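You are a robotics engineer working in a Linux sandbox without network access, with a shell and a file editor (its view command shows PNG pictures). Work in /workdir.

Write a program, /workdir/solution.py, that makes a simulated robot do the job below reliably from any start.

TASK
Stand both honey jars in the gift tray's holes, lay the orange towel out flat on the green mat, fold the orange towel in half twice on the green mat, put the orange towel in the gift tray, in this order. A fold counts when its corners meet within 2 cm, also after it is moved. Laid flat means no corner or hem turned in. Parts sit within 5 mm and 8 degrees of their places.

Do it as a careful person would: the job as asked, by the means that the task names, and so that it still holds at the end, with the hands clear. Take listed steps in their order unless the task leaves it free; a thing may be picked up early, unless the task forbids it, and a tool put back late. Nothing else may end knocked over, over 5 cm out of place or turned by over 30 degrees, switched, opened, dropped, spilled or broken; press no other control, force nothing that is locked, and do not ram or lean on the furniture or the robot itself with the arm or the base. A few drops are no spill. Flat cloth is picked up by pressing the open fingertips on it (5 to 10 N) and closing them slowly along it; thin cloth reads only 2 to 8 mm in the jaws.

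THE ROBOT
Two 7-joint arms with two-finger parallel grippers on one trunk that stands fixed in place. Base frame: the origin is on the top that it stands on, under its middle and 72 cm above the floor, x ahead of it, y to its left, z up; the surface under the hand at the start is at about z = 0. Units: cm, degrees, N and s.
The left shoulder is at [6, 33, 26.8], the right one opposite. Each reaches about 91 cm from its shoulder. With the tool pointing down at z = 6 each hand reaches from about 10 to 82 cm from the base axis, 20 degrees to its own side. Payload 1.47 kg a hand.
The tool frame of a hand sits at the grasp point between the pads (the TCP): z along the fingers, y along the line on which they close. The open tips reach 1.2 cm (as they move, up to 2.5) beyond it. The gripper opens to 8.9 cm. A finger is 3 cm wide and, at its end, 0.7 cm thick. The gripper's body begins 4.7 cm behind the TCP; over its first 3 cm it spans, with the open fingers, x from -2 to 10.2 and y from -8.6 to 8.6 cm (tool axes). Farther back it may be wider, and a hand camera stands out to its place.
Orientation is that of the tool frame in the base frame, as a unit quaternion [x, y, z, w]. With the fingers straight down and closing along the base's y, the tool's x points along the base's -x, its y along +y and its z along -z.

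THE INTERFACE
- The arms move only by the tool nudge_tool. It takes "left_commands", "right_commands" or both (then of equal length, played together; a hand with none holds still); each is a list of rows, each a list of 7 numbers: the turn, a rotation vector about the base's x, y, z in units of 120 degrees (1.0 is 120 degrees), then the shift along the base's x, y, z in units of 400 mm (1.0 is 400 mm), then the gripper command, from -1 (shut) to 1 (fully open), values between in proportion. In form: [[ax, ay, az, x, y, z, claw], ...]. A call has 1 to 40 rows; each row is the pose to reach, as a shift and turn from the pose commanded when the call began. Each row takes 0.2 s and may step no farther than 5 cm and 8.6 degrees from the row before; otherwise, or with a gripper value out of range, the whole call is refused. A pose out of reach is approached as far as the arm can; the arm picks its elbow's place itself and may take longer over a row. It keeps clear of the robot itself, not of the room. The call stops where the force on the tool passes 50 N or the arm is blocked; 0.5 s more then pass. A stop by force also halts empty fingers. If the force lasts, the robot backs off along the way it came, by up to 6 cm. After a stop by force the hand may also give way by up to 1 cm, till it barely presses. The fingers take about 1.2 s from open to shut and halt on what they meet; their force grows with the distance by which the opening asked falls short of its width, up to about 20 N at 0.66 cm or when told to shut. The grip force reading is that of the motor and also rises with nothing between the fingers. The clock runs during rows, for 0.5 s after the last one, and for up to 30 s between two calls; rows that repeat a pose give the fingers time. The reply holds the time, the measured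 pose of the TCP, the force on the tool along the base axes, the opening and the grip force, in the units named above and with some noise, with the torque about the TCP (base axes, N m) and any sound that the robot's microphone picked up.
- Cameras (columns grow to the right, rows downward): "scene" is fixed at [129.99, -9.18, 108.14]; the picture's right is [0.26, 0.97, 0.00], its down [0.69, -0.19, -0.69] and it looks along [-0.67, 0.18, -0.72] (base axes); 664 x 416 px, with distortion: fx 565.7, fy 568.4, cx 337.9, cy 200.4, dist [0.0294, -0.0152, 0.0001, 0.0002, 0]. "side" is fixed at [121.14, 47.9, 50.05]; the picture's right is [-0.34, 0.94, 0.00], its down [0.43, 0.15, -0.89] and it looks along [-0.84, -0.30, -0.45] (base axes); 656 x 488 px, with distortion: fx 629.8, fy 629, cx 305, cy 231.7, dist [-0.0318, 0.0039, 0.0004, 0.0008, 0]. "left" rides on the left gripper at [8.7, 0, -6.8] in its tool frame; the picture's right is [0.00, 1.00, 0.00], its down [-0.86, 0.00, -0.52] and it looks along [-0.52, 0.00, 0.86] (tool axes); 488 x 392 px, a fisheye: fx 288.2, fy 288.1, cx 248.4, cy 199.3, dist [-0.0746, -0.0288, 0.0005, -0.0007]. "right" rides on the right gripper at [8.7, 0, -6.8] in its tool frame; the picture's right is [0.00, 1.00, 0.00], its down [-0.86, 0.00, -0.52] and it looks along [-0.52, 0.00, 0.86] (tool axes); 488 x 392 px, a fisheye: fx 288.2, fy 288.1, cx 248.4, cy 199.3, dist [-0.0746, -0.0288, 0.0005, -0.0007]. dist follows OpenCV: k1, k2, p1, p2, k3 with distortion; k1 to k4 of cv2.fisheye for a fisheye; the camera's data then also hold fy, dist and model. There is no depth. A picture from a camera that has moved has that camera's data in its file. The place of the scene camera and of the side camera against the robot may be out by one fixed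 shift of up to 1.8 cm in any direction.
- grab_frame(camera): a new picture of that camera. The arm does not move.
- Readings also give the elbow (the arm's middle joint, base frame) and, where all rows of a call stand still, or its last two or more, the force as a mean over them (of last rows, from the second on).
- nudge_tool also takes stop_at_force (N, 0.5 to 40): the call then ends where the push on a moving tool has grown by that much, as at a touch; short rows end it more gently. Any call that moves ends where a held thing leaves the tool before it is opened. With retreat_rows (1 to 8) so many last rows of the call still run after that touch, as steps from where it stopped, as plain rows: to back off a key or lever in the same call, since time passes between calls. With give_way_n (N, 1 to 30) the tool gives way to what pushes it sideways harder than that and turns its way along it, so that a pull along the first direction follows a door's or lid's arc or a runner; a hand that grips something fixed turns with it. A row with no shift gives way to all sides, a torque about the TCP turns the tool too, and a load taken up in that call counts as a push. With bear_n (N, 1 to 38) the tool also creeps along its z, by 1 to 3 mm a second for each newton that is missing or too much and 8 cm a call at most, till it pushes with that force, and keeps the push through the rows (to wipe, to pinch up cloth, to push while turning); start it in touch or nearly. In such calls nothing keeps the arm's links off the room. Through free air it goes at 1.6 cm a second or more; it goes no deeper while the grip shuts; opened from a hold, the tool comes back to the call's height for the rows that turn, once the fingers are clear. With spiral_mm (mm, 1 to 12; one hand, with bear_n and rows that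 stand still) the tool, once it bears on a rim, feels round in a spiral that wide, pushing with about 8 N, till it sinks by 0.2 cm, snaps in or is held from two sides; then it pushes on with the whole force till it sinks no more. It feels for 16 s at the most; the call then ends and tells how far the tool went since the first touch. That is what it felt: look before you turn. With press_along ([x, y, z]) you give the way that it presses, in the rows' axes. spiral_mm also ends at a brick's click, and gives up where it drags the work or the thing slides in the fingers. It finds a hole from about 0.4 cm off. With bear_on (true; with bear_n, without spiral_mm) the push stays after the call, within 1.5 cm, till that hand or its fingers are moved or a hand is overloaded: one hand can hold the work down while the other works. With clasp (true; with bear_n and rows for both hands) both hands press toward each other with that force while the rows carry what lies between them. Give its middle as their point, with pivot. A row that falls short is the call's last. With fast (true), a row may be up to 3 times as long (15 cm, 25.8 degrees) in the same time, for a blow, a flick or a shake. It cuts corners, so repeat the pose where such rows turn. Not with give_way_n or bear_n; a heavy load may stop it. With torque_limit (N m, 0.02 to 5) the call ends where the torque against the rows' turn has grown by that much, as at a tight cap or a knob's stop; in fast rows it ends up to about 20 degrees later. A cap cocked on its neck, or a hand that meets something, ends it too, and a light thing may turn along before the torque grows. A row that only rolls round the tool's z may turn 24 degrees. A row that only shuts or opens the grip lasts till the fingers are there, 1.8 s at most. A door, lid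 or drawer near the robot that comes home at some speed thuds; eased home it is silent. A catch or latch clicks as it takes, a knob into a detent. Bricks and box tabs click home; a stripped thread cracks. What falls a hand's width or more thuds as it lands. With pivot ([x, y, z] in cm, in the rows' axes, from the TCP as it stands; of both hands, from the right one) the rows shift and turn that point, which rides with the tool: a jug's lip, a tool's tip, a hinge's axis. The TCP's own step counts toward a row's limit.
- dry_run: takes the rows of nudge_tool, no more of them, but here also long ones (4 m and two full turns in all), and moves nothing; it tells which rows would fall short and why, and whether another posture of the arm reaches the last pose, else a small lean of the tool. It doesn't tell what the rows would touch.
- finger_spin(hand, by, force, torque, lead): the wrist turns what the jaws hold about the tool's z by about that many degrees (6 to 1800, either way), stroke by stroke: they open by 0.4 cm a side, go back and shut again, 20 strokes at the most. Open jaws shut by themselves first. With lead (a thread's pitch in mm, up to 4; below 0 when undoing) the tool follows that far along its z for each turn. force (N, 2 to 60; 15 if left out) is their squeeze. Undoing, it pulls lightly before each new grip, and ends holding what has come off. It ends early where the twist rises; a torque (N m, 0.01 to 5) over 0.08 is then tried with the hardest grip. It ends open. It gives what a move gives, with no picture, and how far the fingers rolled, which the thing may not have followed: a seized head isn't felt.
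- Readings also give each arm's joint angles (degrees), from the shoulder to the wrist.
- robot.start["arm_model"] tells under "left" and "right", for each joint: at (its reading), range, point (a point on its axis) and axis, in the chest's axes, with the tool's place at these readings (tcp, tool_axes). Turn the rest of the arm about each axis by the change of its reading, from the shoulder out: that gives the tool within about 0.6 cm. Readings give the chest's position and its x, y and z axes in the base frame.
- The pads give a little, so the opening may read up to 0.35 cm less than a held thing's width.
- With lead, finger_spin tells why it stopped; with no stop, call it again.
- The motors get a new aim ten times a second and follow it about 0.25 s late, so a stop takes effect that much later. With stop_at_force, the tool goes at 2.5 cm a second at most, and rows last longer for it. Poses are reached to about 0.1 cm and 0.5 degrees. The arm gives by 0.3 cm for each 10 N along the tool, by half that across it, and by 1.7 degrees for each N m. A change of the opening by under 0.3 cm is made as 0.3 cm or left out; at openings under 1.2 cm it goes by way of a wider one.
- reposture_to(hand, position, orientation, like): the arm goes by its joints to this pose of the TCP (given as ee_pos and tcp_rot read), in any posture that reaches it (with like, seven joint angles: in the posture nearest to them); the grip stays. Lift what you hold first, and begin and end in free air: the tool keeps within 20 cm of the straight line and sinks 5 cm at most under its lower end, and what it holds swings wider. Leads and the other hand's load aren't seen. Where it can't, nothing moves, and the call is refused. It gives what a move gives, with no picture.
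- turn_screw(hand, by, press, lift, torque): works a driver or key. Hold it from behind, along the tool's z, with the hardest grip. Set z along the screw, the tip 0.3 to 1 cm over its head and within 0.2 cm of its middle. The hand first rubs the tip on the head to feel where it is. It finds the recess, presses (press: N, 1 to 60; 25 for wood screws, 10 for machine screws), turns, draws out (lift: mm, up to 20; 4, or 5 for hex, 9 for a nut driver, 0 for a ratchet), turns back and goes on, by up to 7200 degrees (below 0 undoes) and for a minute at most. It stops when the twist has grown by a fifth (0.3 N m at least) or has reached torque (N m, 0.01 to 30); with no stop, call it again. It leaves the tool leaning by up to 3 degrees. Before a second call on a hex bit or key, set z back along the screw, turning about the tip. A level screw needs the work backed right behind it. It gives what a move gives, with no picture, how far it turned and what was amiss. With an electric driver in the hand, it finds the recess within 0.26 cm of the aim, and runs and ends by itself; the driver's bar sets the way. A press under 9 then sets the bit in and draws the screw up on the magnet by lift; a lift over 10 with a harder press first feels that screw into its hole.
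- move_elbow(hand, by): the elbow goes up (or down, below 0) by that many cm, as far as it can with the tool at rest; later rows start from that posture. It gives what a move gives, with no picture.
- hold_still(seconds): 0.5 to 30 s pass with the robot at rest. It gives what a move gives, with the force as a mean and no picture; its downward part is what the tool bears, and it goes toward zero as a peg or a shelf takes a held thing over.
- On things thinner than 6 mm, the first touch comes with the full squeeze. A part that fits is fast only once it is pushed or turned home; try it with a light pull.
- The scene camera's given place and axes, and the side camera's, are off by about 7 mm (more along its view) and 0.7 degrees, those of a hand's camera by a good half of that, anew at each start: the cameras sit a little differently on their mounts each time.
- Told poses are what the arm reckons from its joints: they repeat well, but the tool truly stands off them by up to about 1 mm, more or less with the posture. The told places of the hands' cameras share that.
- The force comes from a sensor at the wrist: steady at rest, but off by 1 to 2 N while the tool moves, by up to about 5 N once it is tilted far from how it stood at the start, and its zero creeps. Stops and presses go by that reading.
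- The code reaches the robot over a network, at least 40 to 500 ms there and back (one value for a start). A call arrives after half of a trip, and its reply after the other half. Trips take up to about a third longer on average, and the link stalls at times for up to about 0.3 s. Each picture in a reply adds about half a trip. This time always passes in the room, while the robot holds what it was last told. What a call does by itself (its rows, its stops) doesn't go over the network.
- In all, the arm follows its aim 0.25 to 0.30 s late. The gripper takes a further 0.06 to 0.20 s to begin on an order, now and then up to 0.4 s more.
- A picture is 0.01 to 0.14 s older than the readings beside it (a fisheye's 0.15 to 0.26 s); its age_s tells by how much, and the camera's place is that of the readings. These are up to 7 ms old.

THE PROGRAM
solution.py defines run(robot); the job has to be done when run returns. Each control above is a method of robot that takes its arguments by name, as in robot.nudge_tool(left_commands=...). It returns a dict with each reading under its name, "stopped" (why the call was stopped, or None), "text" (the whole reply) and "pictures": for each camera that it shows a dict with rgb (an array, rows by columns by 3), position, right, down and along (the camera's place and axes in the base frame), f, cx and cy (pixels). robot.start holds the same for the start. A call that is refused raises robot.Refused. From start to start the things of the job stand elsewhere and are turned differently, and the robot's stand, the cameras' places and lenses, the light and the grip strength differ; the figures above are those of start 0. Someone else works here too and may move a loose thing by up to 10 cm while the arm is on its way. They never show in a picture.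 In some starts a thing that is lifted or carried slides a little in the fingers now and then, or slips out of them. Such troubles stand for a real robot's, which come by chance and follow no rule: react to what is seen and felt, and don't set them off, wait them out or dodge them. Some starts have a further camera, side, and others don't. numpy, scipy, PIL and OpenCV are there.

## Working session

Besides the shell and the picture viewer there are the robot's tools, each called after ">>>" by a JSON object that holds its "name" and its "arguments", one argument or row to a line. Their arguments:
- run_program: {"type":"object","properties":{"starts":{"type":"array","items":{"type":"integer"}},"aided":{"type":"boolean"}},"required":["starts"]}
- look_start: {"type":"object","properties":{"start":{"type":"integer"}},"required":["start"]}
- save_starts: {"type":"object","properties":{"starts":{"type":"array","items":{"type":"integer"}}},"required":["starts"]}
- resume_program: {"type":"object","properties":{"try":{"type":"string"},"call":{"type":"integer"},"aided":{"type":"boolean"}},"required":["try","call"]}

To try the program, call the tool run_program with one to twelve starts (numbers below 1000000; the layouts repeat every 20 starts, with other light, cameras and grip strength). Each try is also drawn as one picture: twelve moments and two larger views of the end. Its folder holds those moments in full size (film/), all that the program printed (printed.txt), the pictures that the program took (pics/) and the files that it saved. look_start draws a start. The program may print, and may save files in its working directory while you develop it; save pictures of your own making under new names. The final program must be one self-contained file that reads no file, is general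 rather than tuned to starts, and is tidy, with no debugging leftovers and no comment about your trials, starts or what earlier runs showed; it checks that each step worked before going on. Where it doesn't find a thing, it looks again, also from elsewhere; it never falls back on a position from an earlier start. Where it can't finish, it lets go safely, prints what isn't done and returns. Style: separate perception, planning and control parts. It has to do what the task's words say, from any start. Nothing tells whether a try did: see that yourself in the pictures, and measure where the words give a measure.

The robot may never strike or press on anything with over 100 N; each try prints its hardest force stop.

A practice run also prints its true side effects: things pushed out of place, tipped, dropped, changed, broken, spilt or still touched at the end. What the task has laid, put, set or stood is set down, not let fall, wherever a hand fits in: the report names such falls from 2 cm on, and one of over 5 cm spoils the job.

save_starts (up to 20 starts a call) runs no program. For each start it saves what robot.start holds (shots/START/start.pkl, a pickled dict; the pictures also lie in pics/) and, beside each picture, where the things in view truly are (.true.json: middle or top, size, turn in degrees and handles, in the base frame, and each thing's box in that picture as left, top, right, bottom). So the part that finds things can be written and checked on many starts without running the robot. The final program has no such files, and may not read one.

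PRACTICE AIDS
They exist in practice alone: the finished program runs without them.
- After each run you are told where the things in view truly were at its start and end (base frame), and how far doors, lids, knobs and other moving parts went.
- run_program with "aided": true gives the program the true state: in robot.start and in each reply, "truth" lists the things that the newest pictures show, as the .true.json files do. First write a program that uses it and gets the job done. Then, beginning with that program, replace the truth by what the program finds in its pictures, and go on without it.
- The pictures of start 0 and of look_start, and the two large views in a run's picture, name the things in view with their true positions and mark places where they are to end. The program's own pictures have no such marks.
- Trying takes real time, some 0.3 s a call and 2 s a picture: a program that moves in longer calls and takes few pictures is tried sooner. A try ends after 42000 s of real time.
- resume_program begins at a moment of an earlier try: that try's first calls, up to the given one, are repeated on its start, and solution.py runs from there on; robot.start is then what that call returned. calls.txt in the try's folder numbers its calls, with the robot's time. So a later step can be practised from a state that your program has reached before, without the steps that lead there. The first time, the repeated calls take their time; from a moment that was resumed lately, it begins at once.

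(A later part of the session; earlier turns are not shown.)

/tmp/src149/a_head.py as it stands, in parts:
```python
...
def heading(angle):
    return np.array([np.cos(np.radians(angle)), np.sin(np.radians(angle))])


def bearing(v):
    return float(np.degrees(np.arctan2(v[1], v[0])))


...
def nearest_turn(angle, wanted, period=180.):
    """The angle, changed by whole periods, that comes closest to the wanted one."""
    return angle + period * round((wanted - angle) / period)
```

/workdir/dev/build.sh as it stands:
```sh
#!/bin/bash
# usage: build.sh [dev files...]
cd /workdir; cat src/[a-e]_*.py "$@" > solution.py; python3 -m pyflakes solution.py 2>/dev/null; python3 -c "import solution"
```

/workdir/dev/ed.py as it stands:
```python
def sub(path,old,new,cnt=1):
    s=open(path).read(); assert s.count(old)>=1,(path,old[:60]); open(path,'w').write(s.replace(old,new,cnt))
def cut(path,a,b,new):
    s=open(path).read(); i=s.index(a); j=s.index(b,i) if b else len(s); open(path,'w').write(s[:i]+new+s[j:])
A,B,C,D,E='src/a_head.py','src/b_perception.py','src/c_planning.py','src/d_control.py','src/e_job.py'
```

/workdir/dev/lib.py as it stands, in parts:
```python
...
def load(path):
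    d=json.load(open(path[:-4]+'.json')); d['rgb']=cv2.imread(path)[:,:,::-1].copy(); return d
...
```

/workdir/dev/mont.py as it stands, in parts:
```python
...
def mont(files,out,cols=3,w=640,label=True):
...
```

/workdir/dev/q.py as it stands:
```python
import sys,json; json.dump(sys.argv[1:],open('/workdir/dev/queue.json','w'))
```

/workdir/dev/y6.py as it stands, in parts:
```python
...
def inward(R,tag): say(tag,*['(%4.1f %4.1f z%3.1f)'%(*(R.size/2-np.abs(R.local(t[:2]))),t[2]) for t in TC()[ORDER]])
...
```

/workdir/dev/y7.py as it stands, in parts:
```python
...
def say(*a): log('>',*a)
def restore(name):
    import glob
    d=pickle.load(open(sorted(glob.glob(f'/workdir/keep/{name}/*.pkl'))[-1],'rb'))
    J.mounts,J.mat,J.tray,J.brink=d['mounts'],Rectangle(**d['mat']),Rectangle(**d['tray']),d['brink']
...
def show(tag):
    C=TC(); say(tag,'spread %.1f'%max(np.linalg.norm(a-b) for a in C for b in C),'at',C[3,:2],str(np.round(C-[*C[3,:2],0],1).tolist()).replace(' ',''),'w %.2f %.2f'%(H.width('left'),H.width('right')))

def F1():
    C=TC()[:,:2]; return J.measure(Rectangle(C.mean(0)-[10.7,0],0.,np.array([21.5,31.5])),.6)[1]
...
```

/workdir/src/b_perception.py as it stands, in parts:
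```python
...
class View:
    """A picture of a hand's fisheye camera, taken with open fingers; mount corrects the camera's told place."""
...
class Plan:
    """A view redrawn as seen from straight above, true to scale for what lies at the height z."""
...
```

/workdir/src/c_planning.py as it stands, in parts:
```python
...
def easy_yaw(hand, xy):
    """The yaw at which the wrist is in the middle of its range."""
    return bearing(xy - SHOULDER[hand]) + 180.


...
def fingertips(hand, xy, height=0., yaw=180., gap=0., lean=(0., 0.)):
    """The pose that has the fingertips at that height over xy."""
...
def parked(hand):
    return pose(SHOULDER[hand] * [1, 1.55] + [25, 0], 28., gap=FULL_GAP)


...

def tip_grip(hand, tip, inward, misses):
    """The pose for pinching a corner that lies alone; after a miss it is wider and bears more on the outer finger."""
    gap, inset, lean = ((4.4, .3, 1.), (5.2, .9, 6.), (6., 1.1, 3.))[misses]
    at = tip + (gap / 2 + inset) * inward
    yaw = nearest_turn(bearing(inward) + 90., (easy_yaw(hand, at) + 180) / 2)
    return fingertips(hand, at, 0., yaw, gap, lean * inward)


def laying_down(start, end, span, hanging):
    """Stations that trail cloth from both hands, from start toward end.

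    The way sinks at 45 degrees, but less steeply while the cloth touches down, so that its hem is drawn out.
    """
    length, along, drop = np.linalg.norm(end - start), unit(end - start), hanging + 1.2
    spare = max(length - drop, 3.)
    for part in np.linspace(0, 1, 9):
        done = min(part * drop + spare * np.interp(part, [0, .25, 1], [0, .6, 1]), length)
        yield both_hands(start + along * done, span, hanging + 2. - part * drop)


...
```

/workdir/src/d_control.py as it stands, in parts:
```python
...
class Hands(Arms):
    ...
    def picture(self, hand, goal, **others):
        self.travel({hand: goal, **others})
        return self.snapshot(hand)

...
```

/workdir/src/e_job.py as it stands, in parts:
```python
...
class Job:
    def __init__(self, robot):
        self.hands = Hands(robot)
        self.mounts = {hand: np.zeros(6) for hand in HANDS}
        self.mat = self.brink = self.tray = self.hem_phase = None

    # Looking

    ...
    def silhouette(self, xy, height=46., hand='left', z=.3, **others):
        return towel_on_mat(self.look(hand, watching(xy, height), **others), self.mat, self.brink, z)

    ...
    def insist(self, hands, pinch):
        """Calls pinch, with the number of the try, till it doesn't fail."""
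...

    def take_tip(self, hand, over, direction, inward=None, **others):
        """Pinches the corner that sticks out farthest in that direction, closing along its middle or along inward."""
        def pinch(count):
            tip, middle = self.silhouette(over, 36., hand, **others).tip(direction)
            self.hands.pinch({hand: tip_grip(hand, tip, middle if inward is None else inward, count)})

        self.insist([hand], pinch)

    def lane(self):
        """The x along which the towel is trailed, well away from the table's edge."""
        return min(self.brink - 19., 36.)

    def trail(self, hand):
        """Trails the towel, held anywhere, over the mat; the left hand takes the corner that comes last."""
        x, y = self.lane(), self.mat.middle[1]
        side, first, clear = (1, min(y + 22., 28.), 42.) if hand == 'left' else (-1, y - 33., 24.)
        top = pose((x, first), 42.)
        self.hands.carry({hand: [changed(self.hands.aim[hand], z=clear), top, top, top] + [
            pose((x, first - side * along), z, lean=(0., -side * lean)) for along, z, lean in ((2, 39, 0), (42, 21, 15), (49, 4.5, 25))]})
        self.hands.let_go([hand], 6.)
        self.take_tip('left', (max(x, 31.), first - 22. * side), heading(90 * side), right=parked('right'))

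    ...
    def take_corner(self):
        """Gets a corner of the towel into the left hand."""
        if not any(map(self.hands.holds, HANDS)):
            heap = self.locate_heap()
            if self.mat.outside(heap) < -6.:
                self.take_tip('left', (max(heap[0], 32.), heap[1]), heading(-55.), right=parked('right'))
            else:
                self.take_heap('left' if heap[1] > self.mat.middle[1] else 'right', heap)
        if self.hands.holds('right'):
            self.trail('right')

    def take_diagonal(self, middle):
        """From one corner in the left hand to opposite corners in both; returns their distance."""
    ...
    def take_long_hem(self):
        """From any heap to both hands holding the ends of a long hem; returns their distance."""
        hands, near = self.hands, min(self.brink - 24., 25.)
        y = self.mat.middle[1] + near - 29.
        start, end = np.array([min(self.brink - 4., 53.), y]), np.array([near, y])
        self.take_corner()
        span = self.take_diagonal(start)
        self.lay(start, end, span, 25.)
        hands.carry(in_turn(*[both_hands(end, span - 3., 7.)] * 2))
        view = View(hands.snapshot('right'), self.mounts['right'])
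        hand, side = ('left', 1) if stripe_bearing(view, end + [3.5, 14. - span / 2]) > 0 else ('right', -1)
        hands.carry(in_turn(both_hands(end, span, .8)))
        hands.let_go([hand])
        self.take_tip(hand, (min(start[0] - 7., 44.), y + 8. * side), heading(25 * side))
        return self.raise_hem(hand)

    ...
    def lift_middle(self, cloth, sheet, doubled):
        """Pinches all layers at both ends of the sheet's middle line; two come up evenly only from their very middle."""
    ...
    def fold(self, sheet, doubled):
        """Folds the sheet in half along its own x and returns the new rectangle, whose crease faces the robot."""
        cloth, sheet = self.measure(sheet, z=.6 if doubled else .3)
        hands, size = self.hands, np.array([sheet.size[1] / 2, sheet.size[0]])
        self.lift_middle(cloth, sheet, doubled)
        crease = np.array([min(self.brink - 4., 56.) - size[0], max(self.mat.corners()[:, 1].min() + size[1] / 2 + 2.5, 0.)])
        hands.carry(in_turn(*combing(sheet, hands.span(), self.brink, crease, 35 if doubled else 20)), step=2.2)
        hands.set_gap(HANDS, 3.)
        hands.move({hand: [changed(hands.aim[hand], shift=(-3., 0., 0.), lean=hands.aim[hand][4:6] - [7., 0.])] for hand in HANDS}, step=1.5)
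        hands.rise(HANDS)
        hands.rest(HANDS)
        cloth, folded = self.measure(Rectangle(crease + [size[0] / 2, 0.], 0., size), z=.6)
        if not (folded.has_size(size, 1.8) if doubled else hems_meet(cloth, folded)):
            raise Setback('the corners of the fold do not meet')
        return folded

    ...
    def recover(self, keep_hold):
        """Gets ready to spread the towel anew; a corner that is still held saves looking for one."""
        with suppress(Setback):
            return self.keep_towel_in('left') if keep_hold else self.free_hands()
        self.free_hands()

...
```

```bash
cd /workdir && cat > /tmp/e.py <<'EOF'
exec(open('dev/ed.py').read())
cut(C,'def tip_grip','def laying_down','''def tip_pinch(hand, tip, inward, boldness):
    """The pose, push and gathering gap for pinching a corner.

    Boldness 0 takes only the top one of several layers; from 1 on the pinch gets wider and bears more on the outer finger.
    """
    gap, inset, lean = ((3.1, .8, 1.), (4.4, .3, 1.), (5.2, .9, 6.), (6., 1.1, 3.))[boldness]
    at = tip + (gap / 2 + inset) * inward
    yaw = nearest_turn(bearing(inward) + 90., (easy_yaw(hand, at) + 180) / 2)
    return {hand: fingertips(hand, at, 0., yaw, gap, lean * inward)}, *((7., 1.3) if boldness else (4.5, .9))


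''')
cut(E,'    def take_tip','    def lane','''    def take_tip(self, hand, over, direction, inward=None, layered=False, **others):
        """Pinches the corner that sticks out farthest in that direction, closing along its middle or along inward."""
        def pinch(count):
            tip, middle = self.silhouette(over, 36., hand, **others).tip(direction)
            self.hands.pinch(*tip_pinch(hand, tip, middle if inward is None else inward, count + (not layered)))

        self.insist([hand], pinch)

''')
sub(E,"heading(90 * side), right=parked('right'))","heading(90 * side), layered=self.folded, right=parked('right'))")
sub(E,"heading(-55.), right=parked('right'))","heading(-55.), layered=self.folded, right=parked('right'))")
sub(E,'''self.hem_phase = None
''','''self.hem_phase = None
        self.folded = False
''')
sub(E,'''        span = self.take_diagonal(start)
''','''        span = self.take_diagonal(start)
        self.folded = False
''')
sub(E,'''        self.lift_middle(cloth, sheet, doubled)
''','''        self.lift_middle(cloth, sheet, doubled)
        self.folded = True
''')
EOF
python3 /tmp/e.py
cat >> dev/y7.py <<'EOF'
def again(run):
    restore('%s_start%d'%(run,S)); R=F1(); J.folded=True
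    try: J.fold(R,True)
    except Setback as e: say(e)
    J.recover(True); show('rec'); J.take_long_hem(); show('hem')
EOF
dev/build.sh dev/trace.py dev/y7.py
python3 dev/q.py "again('114')"
```

```text
(no output)
```

>>> {"name": "resume_program", "arguments": {
  "try": "114_start149",
  "call": 159,
  "aided": true
}}

```text
start 149: the program ran to its end; ended at 668 s after 66 calls; force stops 0; side effects: gift towel is still touched; picture: runs/155_start149/film.png
truly, at the start (base frame, cm): little honey jar middle [31.9, 21.9, 3.8], turned 71.0 degrees; little honey jar middle [35.3, 31.6, 3.8], turned 54.0 degrees; orange towel middle [39.5, -17.0, 2.1], its own corners [[28.7, -26.2, 0.6], [30.3, -17.8, 0.1], [51.4, -11.7, 0.7], [35.2, -21.2, 5.6]], 20% lying open; green mat top [30.0, 15.5, 0.0], turned 90.0 degrees; gift tray top [37.5, 53.0, 0.5], turned 90.0 degrees; gift tray middle [34.0, 53.0, 1.8], turned 90.0 degrees
truly, at the end (base frame, cm): little honey jar middle [19.7, 60.1, 4.3], turned 157.0 degrees; little honey jar middle [19.6, 46.0, 4.3], turned 70.0 degrees; orange towel middle [28.7, 15.2, 24.6], its own corners [[26.6, 36.1, 12.8], [30.2, 31.8, 36.5], [30.0, -1.6, 37.9], [31.3, -4.4, 13.6]], 21% lying open; green mat top [30.0, 15.5, 0.0], turned 90.0 degrees; gift tray top [37.5, 53.0, 0.5], turned 90.0 degrees
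```

```bash
cd /workdir && cut -c1-230 runs/155*/log.txt | tail -32
```

```text
 488.7  rectangle R([38.7  8.1] 0.2 [21.4 31.7] -0.0)
 491.8   rectangle R([38.7  8.1] 0.2 [21.4 31.7] -0.0)
 500.3    offset 0.14 tips 29.59 8.09 0.89
 500.3    offset 0.10 tips 47.77 8.16 1.02
 502.7    exact -0.25 -0.19 aim -0.21 -0.17 C[[49.2,-8.2,1.0],[49.3,23.5,0.3],[49.2,24.1,0.2],[49.5,-7.7,0.1]] o0.51 top1.0 d[31.7,0.6,31.8,1.1,32.3,31.2] m[39.0,8.0]
 512.5    gather  l[29.6,7.9,4.3] w0.48 r[47.8,7.9,3.9] w1.24 C[[49.5,-6.0,1.2],[49.9,20.8,0.3],[49.6,22.1,0.3],[49.6,-5.8,0.3]] o0.44 top3.4 d[26.8,1.3,27.9,0.9,28.1,26.6] m[39.1,7.8]
 520.6    let_go  l[29.9,7.7,9.9] w3.96 r[48.0,8.2,9.8] w4.04 C[[49.5,-5.0,1.1],[49.8,19.6,0.3],[49.3,20.8,0.2],[49.5,-4.8,0.2]] o0.41 top3.5 d[24.6,1.3,25.6,0.9,25.8,24.4] m[39.2,7.6]
 520.6   !! lift_middle the towel does not come up evenly l[29.9,7.7,9.9] w3.96 r[48.0,8.2,9.8] w4.04 C[[49.5,-5.0,1.1],[49.8,19.6,0.3],[49.3,20.8,0.2],[49.5,-4.8,0.2]] o0.41 top3.5 d[24.6,1.3,25.6,0.9,25.8,24.4] m[39.2,7.6]
 520.6  > the towel does not come up evenly
 523.6   let_go  l[29.9,7.8,16.0] w5.96 r[48.1,8.2,15.9] w6.04 C[[49.5,-5.0,1.1],[49.8,19.6,0.3],[49.3,20.8,0.2],[49.5,-4.8,0.2]] o0.41 top3.5 d[24.6,1.3,25.6,0.9,25.8,24.4] m[39.2,7.6]
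 532.1   reposture left [-12 -36 -19 139 -11  76 -25]
 533.3   reposture right [-14 -35 -18 138 -10  76 -26]
 534.5  keep_towel_in  l[30.9,51.1,28.0] w8.88 r[31.0,-51.1,28.0] w8.84 C[[49.5,-5.0,1.1],[49.8,19.6,0.3],[49.3,20.8,0.2],[49.5,-4.8,0.2]] o0.41 top3.5 d[24.6,1.3,25.6,0.9,25.8,24.4] m[39.2,7.6]
 534.5  > rec spread 25.8 at [49.5 -4.8] [[0.0,-0.2,1.1],[0.3,24.4,0.3],[-0.2,25.6,0.2],[0.0,0.0,0.2]] w 8.88 8.84
 539.0   locate_heap [40.7  7.3]
 544.1   tip [49.7 -4.8] [-0.7  0.7] l[33.8,7.3,27.4] w8.88 r[31.0,-51.1,28.0] w8.84 C[[49.5,-5.0,1.1],[49.8,19.6,0.3],[49.3,20.8,0.2],[49.5,-4.8,0.2]] o0.41 top3.5 d[24.6,1.3,25.6,0.9,25.8,24.4] m[39.2,7.6]
 560.7   gather  l[48.0,-3.1,4.5] w0.20 r[31.0,-51.1,28.0] w8.84 C[[48.2,-4.7,1.8],[49.8,19.9,0.3],[49.3,21.1,0.2],[49.6,-4.9,0.5]] o0.43 top3.6 d[24.7,1.3,26.0,1.9,25.9,24.8] m[39.7,7.0]
 574.3   tip [32.   8.9] [0.3 1. ] l[35.7,37.0,29.0] w0.20 r[28.8,8.0,27.4] w8.84 C[[33.1,36.1,26.5],[35.0,25.3,1.1],[32.1,8.8,0.8],[33.0,25.7,0.1]] o0.21 top27.6 d[27.7,16.8,16.9,28.4,37.5,2.3] m[33.0,29.9]
 577.3   tip [32.   8.9] [0.2 1. ] l[35.7,37.0,29.0] w0.20 r[28.8,8.0,27.4] w8.84 C[[33.1,36.1,26.5],[35.0,25.3,1.1],[32.1,8.8,0.8],[33.0,25.7,0.1]] o0.21 top27.6 d[27.7,16.8,16.9,28.4,37.5,2.3] m[33.0,29.9]
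 598.1   gather  l[35.7,37.0,29.0] w0.20 r[32.6,11.2,4.3] w0.24 C[[33.1,36.1,26.5],[35.2,23.7,1.1],[32.6,11.3,1.8],[33.0,24.2,0.1]] o0.21 top27.6 d[28.3,12.7,13.0,29.0,35.0,2.5] m[32.9,28.5]
 609.5   stretch 46.80 l[50.7,35.1,32.4] w0.20 r[50.7,-11.9,32.5] w0.24 C[[48.2,34.2,29.5],[50.1,19.5,5.1],[50.7,-12.0,30.0],[49.5,2.6,10.1]] o0.12 top31.1 d[28.5,40.2,24.7,37.1,46.3,17.6] m[49.1,11.7]
 624.0   stripes 56
 628.9   let_go  l[25.4,34.9,9.5] w4.00 r[25.1,-11.9,3.3] w0.24 C[[22.4,34.0,3.2],[46.6,19.1,0.3],[25.1,-11.9,0.8],[40.4,2.9,0.1]] o0.54 top3.2 d[28.6,37.7,21.3,36.1,46.0,17.3] m[28.3,11.2]
 632.2   tip [46.5 19.4] [-1.  -0.2] l[36.8,19.5,27.3] w8.88 r[25.1,-11.9,3.3] w0.24 C[[22.4,34.0,3.2],[46.6,19.1,0.3],[25.1,-11.9,0.8],[40.4,2.9,0.1]] o0.54 top3.2 d[28.6,37.7,21.3,36.1,46.0,17.3] m[28.3,11.2]
 653.5   gather  l[44.1,18.9,4.2] w0.28 r[25.1,-11.9,3.4] w0.24 C[[23.6,35.2,3.0],[45.3,18.8,0.4],[25.1,-11.9,0.8],[40.5,2.8,0.1]] o0.54 top3.0 d[27.3,36.8,21.3,36.7,47.2,16.7] m[29.3,11.2]
 662.7   stretch 36.23 l[30.0,32.7,36.4] w0.28 r[30.0,-3.7,36.5] w0.24 C[[25.3,35.0,8.2],[30.3,33.9,32.5],[30.0,-3.8,33.9],[27.9,-5.9,13.0]] o0.18 top35.1 d[24.8,37.7,21.1,41.3,46.8,44.4] m[28.2,15.1]
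 668.0  take_long_hem 36.23
 668.0  > hem spread 45.3 at [32.  -4.3] [[-6.2,40.1,12.8],[-1.8,36.1,36.5],[-2.0,2.7,38.0],[0.0,0.0,13.7]] w 0.24 0.24
 668.0  END l[30.0,30.6,40.5] w0.24 r[30.0,-1.5,40.5] w0.24 C[[25.8,35.8,12.8],[30.2,31.8,36.5],[30.0,-1.6,38.0],[32.0,-4.3,13.7]] o0.20 top39.1 d[24.4,33.4,24.5,40.6,45.3,42.7] m[28.9,15.2] cpu 2
```

```bash
cd /workdir && dev/build.sh && wc solution.py && awk 'length>130' solution.py | wc -l && cp solution.py /tmp/final_a.py
```

```text
 1703  9870 84803 solution.py
4
```

>>> {"name": "run_program", "arguments": {
  "starts": [500,501,502,503,505,507,509,511,513,514,516,518]
}}

```text
start 500: the program ran to its end; ended at 734 s after 232 calls; force stops 0; side effects: none; picture: runs/156_start500/film.png
truly, at the start (base frame, cm): little honey jar middle [42.1, 20.3, 3.8], turned 66.0 degrees; little honey jar middle [42.7, 30.6, 3.8], turned 115.0 degrees; orange towel middle [49.5, -22.0, 2.1], its own corners [[38.7, -31.2, 0.6], [40.2, -22.8, 0.1], [61.4, -16.7, 0.7], [45.2, -26.2, 5.6]], 20% lying open; green mat top [40.0, 10.5, 0.0], turned 90.0 degrees; gift tray top [47.5, 48.0, 0.5], turned 90.0 degrees; gift tray middle [44.0, 48.0, 1.8], turned 90.0 degrees
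truly, at the end (base frame, cm): little honey jar middle [29.8, 41.0, 4.3], turned 103.0 degrees; little honey jar middle [30.0, 55.0, 4.3], turned -154.0 degrees; orange towel middle [47.3, 49.3, 0.9], its own corners [[37.1, 42.1, 0.6], [36.5, 42.6, 1.5], [36.8, 41.8, 1.6], [37.0, 41.8, 0.9]], 25% lying open; green mat top [40.0, 10.5, 0.0], turned 90.0 degrees; gift tray top [47.5, 48.0, 0.5], turned 90.0 degrees; gift tray middle [44.0, 48.0, 1.8], turned 90.0 degrees

start 501: the program ran to its end; ended at 690 s after 257 calls; force stops 0; side effects: none; picture: runs/156_start501/film.png
truly, at the start (base frame, cm): little honey jar middle [32.7, 19.0, 3.8], turned 65.0 degrees; little honey jar middle [39.1, 28.3, 3.8], turned 114.0 degrees; orange towel middle [44.5, -22.0, 2.1], its own corners [[33.7, -31.2, 0.6], [35.2, -22.8, 0.1], [56.4, -16.7, 0.7], [40.2, -26.2, 5.6]], 20% lying open; green mat top [35.0, 10.5, 0.0], turned 90.0 degrees; gift tray top [42.5, 48.0, 0.5], turned 90.0 degrees; gift tray middle [39.0, 48.0, 1.8], turned 90.0 degrees
truly, at the end (base frame, cm): little honey jar middle [24.9, 41.0, 4.3], turned 115.0 degrees; little honey jar middle [24.9, 55.0, 4.3], turned 156.0 degrees; orange towel middle [42.4, 48.2, 1.1], its own corners [[34.2, 39.5, 0.6], [33.6, 40.0, 1.4], [34.0, 39.2, 1.6], [34.0, 39.3, 0.8]], 24% lying open; green mat top [35.0, 10.5, 0.0], turned 90.0 degrees; gift tray top [42.5, 48.0, 0.5], turned 90.0 degrees; gift tray middle [39.0, 48.0, 1.8], turned 90.0 degrees

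start 502: the program ran to its end; ended at 629 s after 239 calls; force stops 0; side effects: none; picture: runs/156_start502/film.png
truly, at the start (base frame, cm): little honey jar middle [45.1, 14.3, 3.8], turned 59.0 degrees; little honey jar middle [40.9, 26.5, 3.8], turned 93.0 degrees; orange towel middle [49.5, -27.0, 2.1], its own corners [[38.7, -36.2, 0.6], [40.3, -27.8, 0.1], [61.4, -21.7, 0.7], [45.3, -31.1, 5.6]], 20% lying open; green mat top [40.0, 5.5, 0.0], turned 90.0 degrees; gift tray top [47.4, 43.0, 0.5], turned 90.0 degrees; gift tray middle [44.0, 43.0, 1.8], turned 90.0 degrees
truly, at the end (base frame, cm): little honey jar middle [29.8, 36.0, 4.3], turned 89.0 degrees; little honey jar middle [29.9, 49.9, 4.3], turned 135.0 degrees; orange towel middle [48.2, 43.7, 0.8], its own corners [[38.6, 35.5, 0.6], [38.3, 35.8, 1.3], [38.5, 35.0, 1.0], [38.4, 35.2, 0.9]], 26% lying open; green mat top [40.0, 5.5, 0.0], turned 90.0 degrees; gift tray top [47.5, 43.0, 0.5], turned 90.0 degrees; gift tray middle [44.0, 43.0, 1.8], turned 90.0 degrees

start 503: the program ran to its end; ended at 701 s after 243 calls; force stops 0; side effects: none; picture: runs/156_start503/film.png
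truly, at the start (base frame, cm): little honey jar middle [41.7, 14.4, 3.8], turned 93.0 degrees; little honey jar middle [40.9, 25.3, 3.8], turned 125.0 degrees; orange towel middle [49.5, -27.0, 2.1], its own corners [[38.7, -36.2, 0.6], [40.2, -27.8, 0.1], [61.4, -21.7, 0.7], [45.2, -31.2, 5.6]], 20% lying open; green mat top [40.0, 5.5, 0.0], turned 90.0 degrees; gift tray top [47.5, 43.0, 0.5], turned 90.0 degrees; gift tray middle [44.0, 43.0, 1.8], turned 90.0 degrees
truly, at the end (base frame, cm): little honey jar middle [29.9, 49.9, 4.3], turned 171.0 degrees; little honey jar middle [29.8, 36.0, 4.3], turned 144.0 degrees; orange towel middle [47.6, 43.3, 1.1], its own corners [[38.5, 34.9, 0.7], [38.6, 35.3, 1.5], [38.9, 34.3, 1.4], [38.9, 34.5, 1.0]], 25% lying open; green mat top [40.0, 5.5, 0.0], turned 90.0 degrees; gift tray top [47.5, 43.0, 0.5], turned 90.0 degrees; gift tray middle [44.0, 43.0, 1.8], turned 90.0 degrees

start 505: the program ran to its end; ended at 1057 s after 393 calls; force stops 0; side effects: none; picture: runs/156_start505/film.png
truly, at the start (base frame, cm): little honey jar middle [44.4, 11.8, 3.8], turned 92.0 degrees; little honey jar middle [42.7, 20.5, 3.8], turned 116.0 degrees; orange towel middle [49.5, -27.0, 2.1], its own corners [[38.7, -36.2, 0.6], [40.2, -27.8, 0.1], [61.4, -21.7, 0.7], [45.2, -31.2, 5.6]], 20% lying open; green mat top [40.0, 5.5, 0.0], turned 90.0 degrees; gift tray top [47.5, 43.0, 0.5], turned 90.0 degrees; gift tray middle [44.0, 43.0, 1.8], turned 90.0 degrees
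truly, at the end (base frame, cm): little honey jar middle [29.8, 49.9, 4.3], turned 171.0 degrees; little honey jar middle [29.9, 35.9, 4.3], turned 142.0 degrees; orange towel middle [47.5, 43.2, 0.9], its own corners [[37.9, 34.6, 1.4], [38.1, 34.9, 0.6], [37.8, 35.2, 0.6], [38.4, 35.4, 2.6]], 26% lying open; green mat top [40.0, 5.5, 0.0], turned 90.0 degrees; gift tray top [47.5, 43.0, 0.5], turned 90.0 degrees; gift tray middle [44.0, 43.0, 1.8], turned 90.0 degrees
Starting the towel anew, because stopped in row 8 (left hand): the held thing left the tool; the commanded pose is now the measured one

start 507: the program ran to its end; ended at 2379 s after 858 calls; force stops 0; side effects: none; picture: runs/156_start507/film.png
truly, at the start (base frame, cm): little honey jar middle [20.7, 20.6, 3.8], turned 114.0 degrees; little honey jar middle [23.7, 31.7, 3.8], turned 69.0 degrees; orange towel middle [29.5, -17.0, 2.1], its own corners [[18.7, -26.2, 0.6], [20.3, -17.8, 0.1], [41.4, -11.7, 0.7], [25.2, -21.2, 5.6]], 20% lying open; green mat top [20.0, 15.5, 0.0], turned 90.0 degrees; gift tray top [27.5, 53.0, 0.5], turned 90.0 degrees; gift tray middle [24.0, 53.0, 1.8], turned 90.0 degrees
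truly, at the end (base frame, cm): little honey jar middle [9.9, 60.0, 4.3], turned -124.0 degrees; little honey jar middle [9.9, 46.1, 4.3], turned 132.0 degrees; orange towel middle [27.8, 53.7, 1.0], its own corners [[18.1, 45.6, 0.8], [18.0, 45.5, 1.1], [17.7, 45.9, 1.1], [18.6, 46.0, 0.6]], 25% lying open; green mat top [20.0, 15.5, 0.0], turned 90.0 degrees; gift tray top [27.5, 53.0, 0.5], turned 90.0 degrees; gift tray middle [24.0, 53.0, 1.8], turned 90.0 degrees
Starting the towel anew, because the towel did not open out
Starting the towel anew, because the towel is out of shape
Starting the towel anew, because the towel does not come up evenly
Starting the towel anew, because the fingers are empty

start 509: the program ran to its end; ended at 735 s after 264 calls; force stops 0; side effects: none; picture: runs/156_start509/film.png
truly, at the start (base frame, cm): little honey jar middle [31.9, 21.9, 3.8], turned 71.0 degrees; little honey jar middle [35.3, 31.7, 3.8], turned 54.0 degrees; orange towel middle [39.5, -17.0, 2.1], its own corners [[28.7, -26.2, 0.6], [30.3, -17.8, 0.1], [51.4, -11.7, 0.7], [35.3, -21.1, 5.6]], 20% lying open; green mat top [30.0, 15.5, 0.0], turned 90.0 degrees; gift tray top [37.4, 53.0, 0.5], turned 90.0 degrees; gift tray middle [34.0, 53.0, 1.8], turned 90.0 degrees
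truly, at the end (base frame, cm): little honey jar middle [19.9, 60.0, 4.3], turned -161.0 degrees; little honey jar middle [19.8, 46.0, 4.3], turned 70.0 degrees; orange towel middle [37.6, 53.5, 1.0], its own corners [[27.9, 45.7, 0.6], [27.6, 46.2, 1.6], [27.8, 45.3, 1.4], [28.1, 45.4, 0.7]], 25% lying open; green mat top [30.0, 15.5, 0.0], turned 90.0 degrees; gift tray top [37.5, 53.0, 0.5], turned 90.0 degrees; gift tray middle [34.0, 53.0, 1.8], turned 90.0 degrees

start 511: the program ran to its end; ended at 1032 s after 347 calls; force stops 0; side effects: none; picture: runs/156_start511/film.png
truly, at the start (base frame, cm): little honey jar middle [34.2, 24.0, 3.8], turned 64.0 degrees; little honey jar middle [38.9, 32.5, 3.8], turned 115.0 degrees; orange towel middle [44.5, -17.0, 2.1], its own corners [[33.7, -26.2, 0.6], [35.3, -17.8, 0.1], [56.4, -11.7, 0.7], [40.2, -21.2, 5.6]], 20% lying open; green mat top [35.0, 15.5, 0.0], turned 90.0 degrees; gift tray top [42.5, 53.0, 0.5], turned 90.0 degrees; gift tray middle [39.0, 53.0, 1.8], turned 90.0 degrees
truly, at the end (base frame, cm): little honey jar middle [24.8, 46.1, 4.3], turned 116.0 degrees; little honey jar middle [24.7, 59.9, 4.3], turned 156.0 degrees; orange towel middle [42.1, 53.1, 1.0], its own corners [[32.1, 44.8, 1.1], [32.2, 45.0, 0.7], [32.2, 45.3, 0.6], [32.2, 45.9, 1.5]], 25% lying open; green mat top [35.0, 15.5, 0.0], turned 90.0 degrees; gift tray top [42.5, 53.0, 0.5], turned 90.0 degrees; gift tray middle [39.0, 53.0, 1.8], turned 90.0 degrees
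Starting the towel anew, because the towel did not open out

start 513: the program ran to its end; ended at 710 s after 268 calls; force stops 0; side effects: none; picture: runs/156_start513/film.png
truly, at the start (base frame, cm): little honey jar middle [33.6, 19.1, 3.8], turned 96.0 degrees; little honey jar middle [36.2, 29.7, 3.8], turned 122.0 degrees; orange towel middle [44.5, -22.0, 2.1], its own corners [[33.7, -31.2, 0.6], [35.3, -22.8, 0.1], [56.4, -16.7, 0.7], [40.3, -26.1, 5.6]], 20% lying open; green mat top [35.0, 10.5, 0.0], turned 90.0 degrees; gift tray top [42.4, 48.0, 0.5], turned 90.0 degrees; gift tray middle [39.0, 48.0, 1.8], turned 90.0 degrees
truly, at the end (base frame, cm): little honey jar middle [24.9, 55.1, 4.3], turned 172.0 degrees; little honey jar middle [24.7, 41.0, 4.3], turned 121.0 degrees; orange towel middle [42.7, 48.5, 1.1], its own corners [[33.2, 40.8, 0.6], [32.6, 41.6, 1.2], [33.0, 40.9, 1.4], [33.0, 40.9, 0.9]], 25% lying open; green mat top [35.0, 10.5, 0.0], turned 90.0 degrees; gift tray top [42.5, 48.0, 0.5], turned 90.0 degrees; gift tray middle [39.0, 48.0, 1.8], turned 90.0 degrees

start 514: the program ran to its end; ended at 1030 s after 348 calls; force stops 0; side effects: none; picture: runs/156_start514/film.png
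truly, at the start (base frame, cm): little honey jar middle [32.8, 25.5, 3.8], turned 64.0 degrees; little honey jar middle [39.9, 36.0, 3.8], turned 54.0 degrees; orange towel middle [44.5, -17.0, 2.1], its own corners [[33.7, -26.2, 0.6], [35.3, -17.8, 0.1], [56.4, -11.7, 0.7], [40.2, -21.2, 5.6]], 20% lying open; green mat top [35.0, 15.5, 0.0], turned 90.0 degrees; gift tray top [42.5, 53.0, 0.5], turned 90.0 degrees; gift tray middle [39.0, 53.0, 1.8], turned 90.0 degrees
truly, at the end (base frame, cm): little honey jar middle [24.8, 46.0, 4.3], turned 94.0 degrees; little honey jar middle [24.9, 60.1, 4.3], turned 104.0 degrees; orange towel middle [42.9, 53.7, 0.9], its own corners [[33.1, 45.5, 1.3], [32.3, 47.0, 0.6], [32.9, 45.3, 0.6], [33.5, 45.2, 1.3]], 26% lying open; green mat top [35.0, 15.5, 0.0], turned 90.0 degrees; gift tray top [42.5, 53.0, 0.5], turned 90.0 degrees; gift tray middle [39.0, 53.0, 1.8], turned 90.0 degrees
Starting the towel anew, because the towel did not open out

start 516: the program ran to its end; ended at 3119 s after 1119 calls; force stops 0; side effects: none; picture: runs/156_start516/film.png
truly, at the start (base frame, cm): little honey jar middle [20.8, 20.2, 3.8], turned 124.0 degrees; little honey jar middle [23.8, 37.1, 3.8], turned 96.0 degrees; orange towel middle [29.5, -17.0, 2.1], its own corners [[18.7, -26.2, 0.6], [20.3, -17.8, 0.1], [41.4, -11.7, 0.7], [25.2, -21.2, 5.6]], 20% lying open; green mat top [20.0, 15.5, 0.0], turned 90.0 degrees; gift tray top [27.5, 53.0, 0.5], turned 90.0 degrees; gift tray middle [24.0, 53.0, 1.8], turned 90.0 degrees
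truly, at the end (base frame, cm): little honey jar middle [9.9, 60.0, 4.3], turned -114.0 degrees; little honey jar middle [9.9, 46.0, 4.3], turned 156.0 degrees; orange towel middle [24.9, 6.8, 1.4], its own corners [[18.3, 0.7, 0.2], [24.3, 8.5, 3.3], [33.5, 20.4, 0.7], [38.5, -1.1, 1.9]], 30% lying open; green mat top [20.0, 15.5, 0.0], turned 90.0 degrees; gift tray top [27.5, 53.0, 0.5], turned 90.0 degrees; gift tray middle [24.0, 53.0, 1.8], turned 90.0 degrees
Starting the towel anew, because the corners of the folds do not meet
Starting the towel anew, because the fingers are empty
Starting the towel anew, because the towel did not open out
Starting the towel anew, because the towel is out of shape
Starting the towel anew, because the towel is not where it should be
Starting the towel anew, because the hands do not hold a long hem
Starting the towel anew, because stopped in row 7 (right hand): the held thing left the tool; the commanded pose is now the measured one
Starting the towel anew, because the fingers are empty
Starting the towel anew, because the towel did not open out
Not done, because the towel is not where it should be: lay the towel flat, fold it twice and put it in the tray

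start 518: the program ran to its end; ended at 700 s after 245 calls; force stops 0; side effects: none; picture: runs/156_start518/film.png
truly, at the start (base frame, cm): little honey jar middle [32.9, 20.7, 3.8], turned 115.0 degrees; little honey jar middle [33.3, 29.1, 3.8], turned 80.0 degrees; orange towel middle [44.5, -22.0, 2.1], its own corners [[33.7, -31.2, 0.6], [35.2, -22.8, 0.1], [56.4, -16.7, 0.7], [40.2, -26.2, 5.6]], 20% lying open; green mat top [35.0, 10.5, 0.0], turned 90.0 degrees; gift tray top [42.5, 48.0, 0.5], turned 90.0 degrees; gift tray middle [39.0, 48.0, 1.8], turned 90.0 degrees
truly, at the end (base frame, cm): little honey jar middle [24.9, 41.1, 4.3], turned 162.0 degrees; little honey jar middle [25.0, 55.2, 4.3], turned -177.0 degrees; orange towel middle [43.2, 48.2, 0.9], its own corners [[33.6, 40.5, 0.6], [33.5, 40.2, 1.4], [34.2, 39.9, 1.3], [33.8, 40.0, 0.7]], 26% lying open; green mat top [35.0, 10.5, 0.0], turned 90.0 degrees; gift tray top [42.5, 48.0, 0.5], turned 90.0 degrees; gift tray middle [39.0, 48.0, 1.8], turned 90.0 degrees
```

```bash
cd /workdir && ls runs/156_start505 runs/156_start505/film; ls runs/156_start505/pics | wc -l; ls runs/156_start505/pics | tail -8; tail -5 runs/156_start505/calls.txt; python3 - <<'EOF'
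import numpy as np
S={500:[[37.1, 42.1, 0.6], [36.5, 42.6, 1.5], [36.8, 41.8, 1.6], [37.0, 41.8, 0.9]],501:[[34.2, 39.5, 0.6], [33.6, 40.0, 1.4], [34.0, 39.2, 1.6], [34.0, 39.3, 0.8]],502:[[38.6, 35.5, 0.6], [38.3, 35.8, 1.3], [38.5, 35.0, 1.0], [38.4, 35.2, 0.9]],503:[[38.5, 34.9, 0.7], [38.6, 35.3, 1.5], [38.9, 34.3, 1.4], [38.9, 34.5, 1.0]],505:[[37.9, 34.6, 1.4], [38.1, 34.9, 0.6], [37.8, 35.2, 0.6], [38.4, 35.4, 2.6]],507:[[18.1, 45.6, 0.8], [18.0, 45.5, 1.1], [17.7, 45.9, 1.1], [18.6, 46.0, 0.6]],509:[[27.9, 45.7, 0.6], [27.6, 46.2, 1.6], [27.8, 45.3, 1.4], [28.1, 45.4, 0.7]],511:[[32.1, 44.8, 1.1], [32.2, 45.0, 0.7], [32.2, 45.3, 0.6], [32.2, 45.9, 1.5]],513:[[33.2, 40.8, 0.6], [32.6, 41.6, 1.2], [33.0, 40.9, 1.4], [33.0, 40.9, 0.9]],514:[[33.1, 45.5, 1.3], [32.3, 47.0, 0.6], [32.9, 45.3, 0.6], [33.5, 45.2, 1.3]],518:[[33.6, 40.5, 0.6], [33.5, 40.2, 1.4], [34.2, 39.9, 1.3], [33.8, 40.0, 0.7]]}
for s,C in S.items():
    C=np.array(C); d=lambda i,j:np.linalg.norm(C[i]-C[j]); print(s,'max %.2f'%max(d(i,j) for i in range(4) for j in range(4)),'adj',np.round([d(0,1),d(1,2),d(2,3),d(3,0)],2))
EOF
```

```text
runs/156_start505:
calls.txt
film
film.png
pics
printed.txt
solution.py

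runs/156_start505/film:
00_0s.png
01_41s.png
02_82s.png
03_109s.png
04_172s.png
05_248s.png
06_346s.png
07_485s.png
08_682s.png
09_802s.png
10_942s.png
11_1057s.png
122
407_left.json
407_left.png
409_left.json
409_left.png
429_left.json
429_left.png
443_left.json
443_left.png
389 1050.6 s grab_frame
390 1052.4 s hold_still
391 1054.4 s nudge_tool
392 1055.3 s reposture_to
393 1056.6 s reposture_to
500 max 1.19 adj [1.19 0.86 0.73 0.44]
501 max 1.12 adj [1.12 0.92 0.81 0.35]
502 max 0.88 adj [0.82 0.88 0.24 0.47]
503 max 1.05 adj [0.9  1.05 0.45 0.64]
505 max 2.10 adj [0.88 0.42 2.1  1.53]
507 max 1.03 adj [0.33 0.5  1.03 0.67]
509 max 1.30 adj [1.16 0.94 0.77 0.37]
511 max 1.20 adj [0.46 0.32 1.08 1.17]
513 max 1.17 adj [1.17 0.83 0.5  0.37]
514 max 2.27 adj [1.84 1.8  0.93 0.5 ]
518 max 1.10 adj [0.86 0.77 0.73 0.55]
```

```bash
cd /workdir && cat dev/pv.py dev/mont.py; for s in 505 514; do grep grab runs/156_start$s/calls.txt | tail -16 | tr '\n' ';'; echo; ls runs/156_start$s/pics/*.png | tail -16 | xargs -n1 basename | tr '\n' ' '; echo; done; cat runs/156_start505/pics/443_left.json
```

```text
"""pv.py RUN cols w reach start:time[:x:y | :corner] ... : plan views (x right, y down) of the picture taken last before that time; reach 0 = raw"""
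exec(open('/workdir/dev/lib.py').read())
ims=[]; reach=float(sys.argv[4])
for a in sys.argv[5:]:
    s,t,*xy=a.split(':'); run=sys.argv[1]
    if '_' in s: run,s=s.split('_')
    d=kept_at(run,s,float(t)); v=d['view']; C=d['C']
    if reach:
        c=np.array(xy,float) if len(xy)==2 else C[int(xy[0]),:2] if xy else v.origin[:2]
        p=Plan(v,c,reach,.3,reach/200); im=show(p)
        for i,q in enumerate([] if C is None else C): cv2.circle(im,px(p,q[:2]),3,(255,0,0),-1)
    else: im=v.picture['rgb'][:,:,::-1].copy()
    cv2.putText(im,f'{s}:{t}',(4,20),0,.7,(0,0,255),2); ims.append(im)
mont(ims,'/workdir/dev/m.png',int(sys.argv[2]),int(sys.argv[3]))
import sys,cv2,numpy as np,glob,os
def mont(files,out,cols=3,w=640,label=True):
    ims=[]
    for f in files:
        im=cv2.imread(f) if isinstance(f,str) else f
        im=cv2.resize(im,(w,int(im.shape[0]*w/im.shape[1])),interpolation=cv2.INTER_CUBIC if w>im.shape[1] else cv2.INTER_AREA)
        if label and isinstance(f,str): cv2.putText(im,os.path.basename(f)[:-4],(4,16),0,.55,(0,0,255),2)
        ims.append(im)
    rows=[]
    for i in range(0,len(ims),cols):
        r=ims[i:i+cols]; H=max(x.shape[0] for x in r)
        r=[cv2.copyMakeBorder(x,0,H-x.shape[0],0,0,0) for x in r]
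        r+= [np.zeros((H,w,3),np.uint8)]*(cols-len(r))
        rows.append(np.hstack(r))
    cv2.imwrite(out,np.vstack(rows))
if __name__=='__main__':
    mont(sys.argv[4:],sys.argv[1],int(sys.argv[2]),int(sys.argv[3]))
284 767.6 s grab_frame;290 788.1 s grab_frame;293 795.7 s grab_frame;294 795.9 s grab_frame;310 841.4 s grab_frame;328 894.4 s grab_frame;330 899.1 s grab_frame;337 920.8 s grab_frame;339 925.5 s grab_frame;341 930.3 s grab_frame;351 952.7 s grab_frame;353 956.9 s grab_frame;355 959.9 s grab_frame;357 964.3 s grab_frame;376 1019.4 s grab_frame;389 1050.6 s grab_frame;
332_left.png 338_left.png 341_left.png 342_right.png 359_left.png 379_left.png 381_left.png 388_left.png 390_left.png 392_left.png 403_left.png 405_left.png 407_left.png 409_left.png 429_left.png 443_left.png 
235 681.2 s grab_frame;241 700.0 s grab_frame;243 703.3 s grab_frame;260 759.7 s grab_frame;266 782.5 s grab_frame;269 791.5 s grab_frame;270 792.1 s grab_frame;286 842.7 s grab_frame;304 901.8 s grab_frame;306 907.3 s grab_frame;308 912.9 s grab_frame;319 941.1 s grab_frame;321 946.4 s grab_frame;323 950.2 s grab_frame;325 955.5 s grab_frame;344 1019.4 s grab_frame;
281_left.png 287_left.png 289_left.png 308_left.png 314_left.png 318_left.png 319_right.png 336_left.png 355_left.png 357_left.png 359_left.png 371_left.png 373_left.png 375_left.png 377_left.png 397_left.png 
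{"position": [48.9, 42.65, 30.76], "right": [0.0001, -1.0, 0.0007], "down": [-0.951, 0.0001, 0.3092], "along": [-0.3092, -0.0008, -0.951], "f": 288.2, "cx": 248.4, "cy": 199.3, "fy": 288.1, "dist": [-0.0746, -0.0288, 0.0005, -0.0007], "model": "fisheye", "age_s": 0.194}
```

```bash
cd /workdir && cat > dev/up.py <<'EOF'
"""up.py RUN cols w reach start:picnumber[:x:y] : plan views of an unaided try's pictures; reach 0 = raw"""
exec(open('/workdir/dev/lib.py').read())
ims=[]; reach=float(sys.argv[4])
for a in sys.argv[5:]:
    s,n,*xy=a.split(':'); f=glob.glob(f'/workdir/runs/{sys.argv[1]}_start{s}/pics/{int(n):03d}_*.png')[0]; v=View(load(f))
    im=show(Plan(v,np.array(xy,float) if xy else v.origin[:2],reach,.6,reach/200)) if reach else v.picture['rgb'][:,:,::-1].copy()
    cv2.putText(im,f'{s}:{n}',(4,20),0,.7,(0,0,255),2); ims.append(im)
mont(ims,'/workdir/dev/m.png',int(sys.argv[2]),int(sys.argv[3]))
EOF
python3 dev/up.py 156 4 380 0 505:388 505:390 505:409 505:429 505:443 514:373 514:377 514:397
```

```text
(no output)
```

View /workdir/dev/m.png

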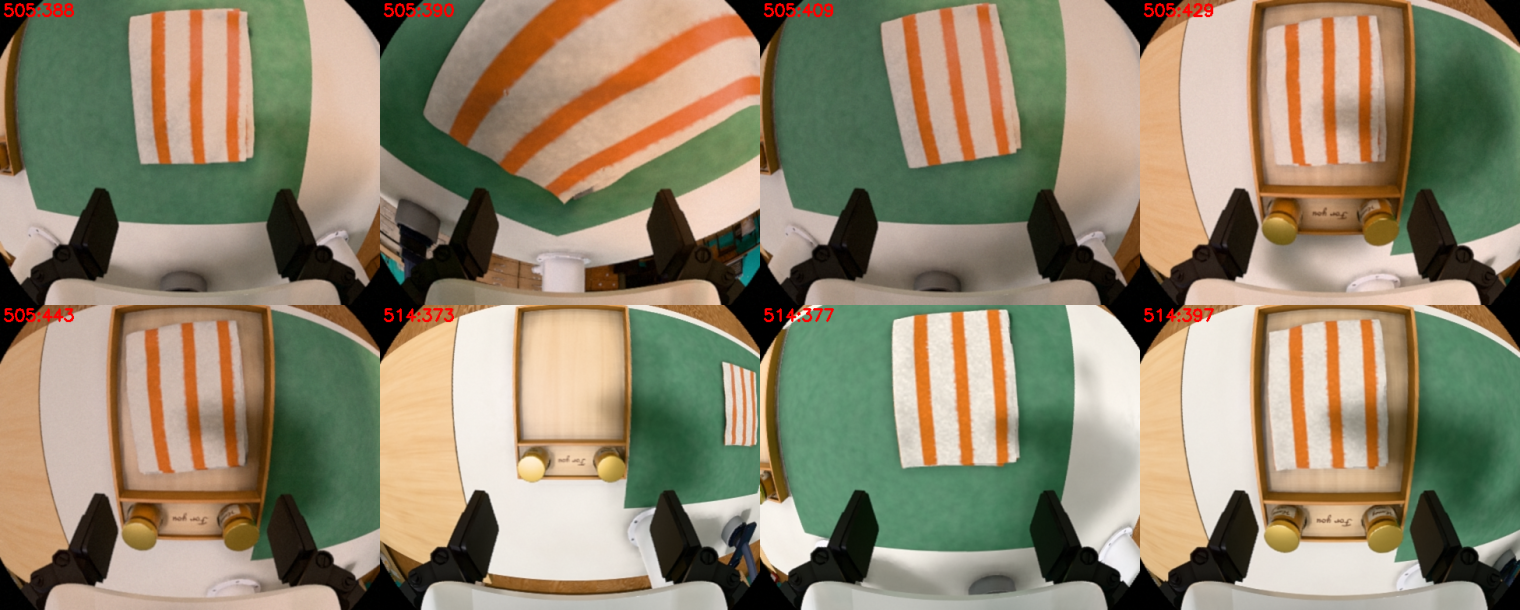

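```bash
cd /workdir && cat > dev/ul.py <<'EOF'
import sys,glob,json,os
for s in sys.argv[2:]:
    out=[]
    for f in sorted(glob.glob(f'/workdir/runs/{sys.argv[1]}_start{s}/pics/*.json'),key=lambda f:int(os.path.basename(f).split('_')[0])):
        d=json.load(open(f)); n=os.path.basename(f)[:-5]
        if 'left' in n or 'right' in n:
            p=d['position']; out.append('%s%s(%.0f,%.0f,%.0f)'%(n.split('_')[0].lstrip('0'),n.split('_')[1][0],*p))
    print(s,*out)
EOF
python3 dev/ul.py 156 516 | cut -c1-6000
```

```text
516 l(-2,73,37) r(30,4,35) 5l(40,12,46) 8l(32,9,42) 11l(32,16,46) 14l(32,27,40) 17r(32,8,42) 19r(32,8,42) 22l(30,53,44) 25l(13,57,21) 28l(30,30,40) 31l(34,40,21) 43l(19,51,23) 46l(11,69,25) 48l(30,30,40) 52l(28,14,24) 64l(18,63,25) 67r(30,-7,44) 81l(31,5,36) 94r(31,8,36) 96r(31,8,36) 114r(30,-13,16) 119r(34,-1,36) 137l(29,6,42) 151l(27,15,46) 153l(28,14,46) 169l(28,14,46) 176l(28,14,46) 183l(28,14,46) 185l(28,14,46) 204l(30,8,37) 211l(29,8,38) 215l(28,8,10) 216r(47,8,10) 234l(33,3,29) 255l(30,9,29) 257l(32,14,10) 259l(30,9,29) 272l(30,9,29) 282l(30,9,29) 294l(30,9,29) 305l(30,9,29) 312r(30,-7,44) 314l(32,1,36) 325l(32,1,36) 335r(31,8,36) 341l(31,6,36) 353l(31,6,36) 361r(31,8,36) 368l(31,6,36) 376r(31,8,36) 383l(31,6,36) 397r(30,-6,44) 399l(32,18,36) 408r(31,8,36) 410r(31,8,36) 425r(30,-14,16) 430r(34,-0,36) 446l(29,6,42) 458l(27,15,46) 460l(28,15,46) 466l(31,23,36) 474r(31,-1,36) 485r(31,-1,36) 495r(31,-1,36) 512l(29,6,42) 522l(31,5,36) 531r(31,8,36) 533r(31,8,36) 547r(30,-12,16) 552l(34,16,36) 568l(29,6,42) 580l(27,14,46) 585l(27,14,46) 594l(28,14,46) 602l(28,14,46) 612l(28,14,46) 614l(28,14,46) 632l(30,8,37) 638l(28,9,37) 642l(28,9,10) 643r(46,10,10) 660l(33,3,29) 679l(30,8,29) 681l(31,13,10) 683l(30,9,29) 694l(30,9,29) 704l(30,9,29) 714l(30,8,29)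 725l(30,9,29) 732r(30,-6,44) 734l(32,3,36) 746l(32,3,36) 756r(31,8,36) 762l(31,6,36) 770r(31,8,36) 776l(31,6,36) 781l(31,6,36) 787l(31,6,36) 794r(30,-7,44) 804l(31,5,36) 813r(31,8,36) 821l(31,6,36) 832l(31,6,36) 840r(31,8,36) 846l(31,6,36) 854r(31,8,36) 856r(31,8,36) 871r(30,-12,16) 876r(34,-1,36) 897l(31,5,36) 907r(31,8,36) 913l(31,6,36) 921r(31,8,36) 923r(31,8,36) 937r(30,-14,16) 942r(34,-0,36) 958l(29,6,42) 970l(27,15,46) 972l(27,15,46) 978l(31,23,36) 986r(31,-1,36) 1002r(31,8,36) 1004r(31,8,36) 1017r(30,-13,16) 1022l(34,16,36) 1037l(29,6,42) 1048l(27,14,46) 1050l(27,14,46) 1059l(27,14,46) 1065l(31,23,36) 1073r(31,-1,36) 1088r(31,8,36) 1090r(31,8,36) 1104r(30,-11,16) 1110l(34,16,36) 1125l(29,6,42) 1135l(31,5,36) 1143r(31,8,36) 1145r(31,8,36) 1159r(30,-11,16) 1165r(34,-0,36) 1180l(29,6,42)
```

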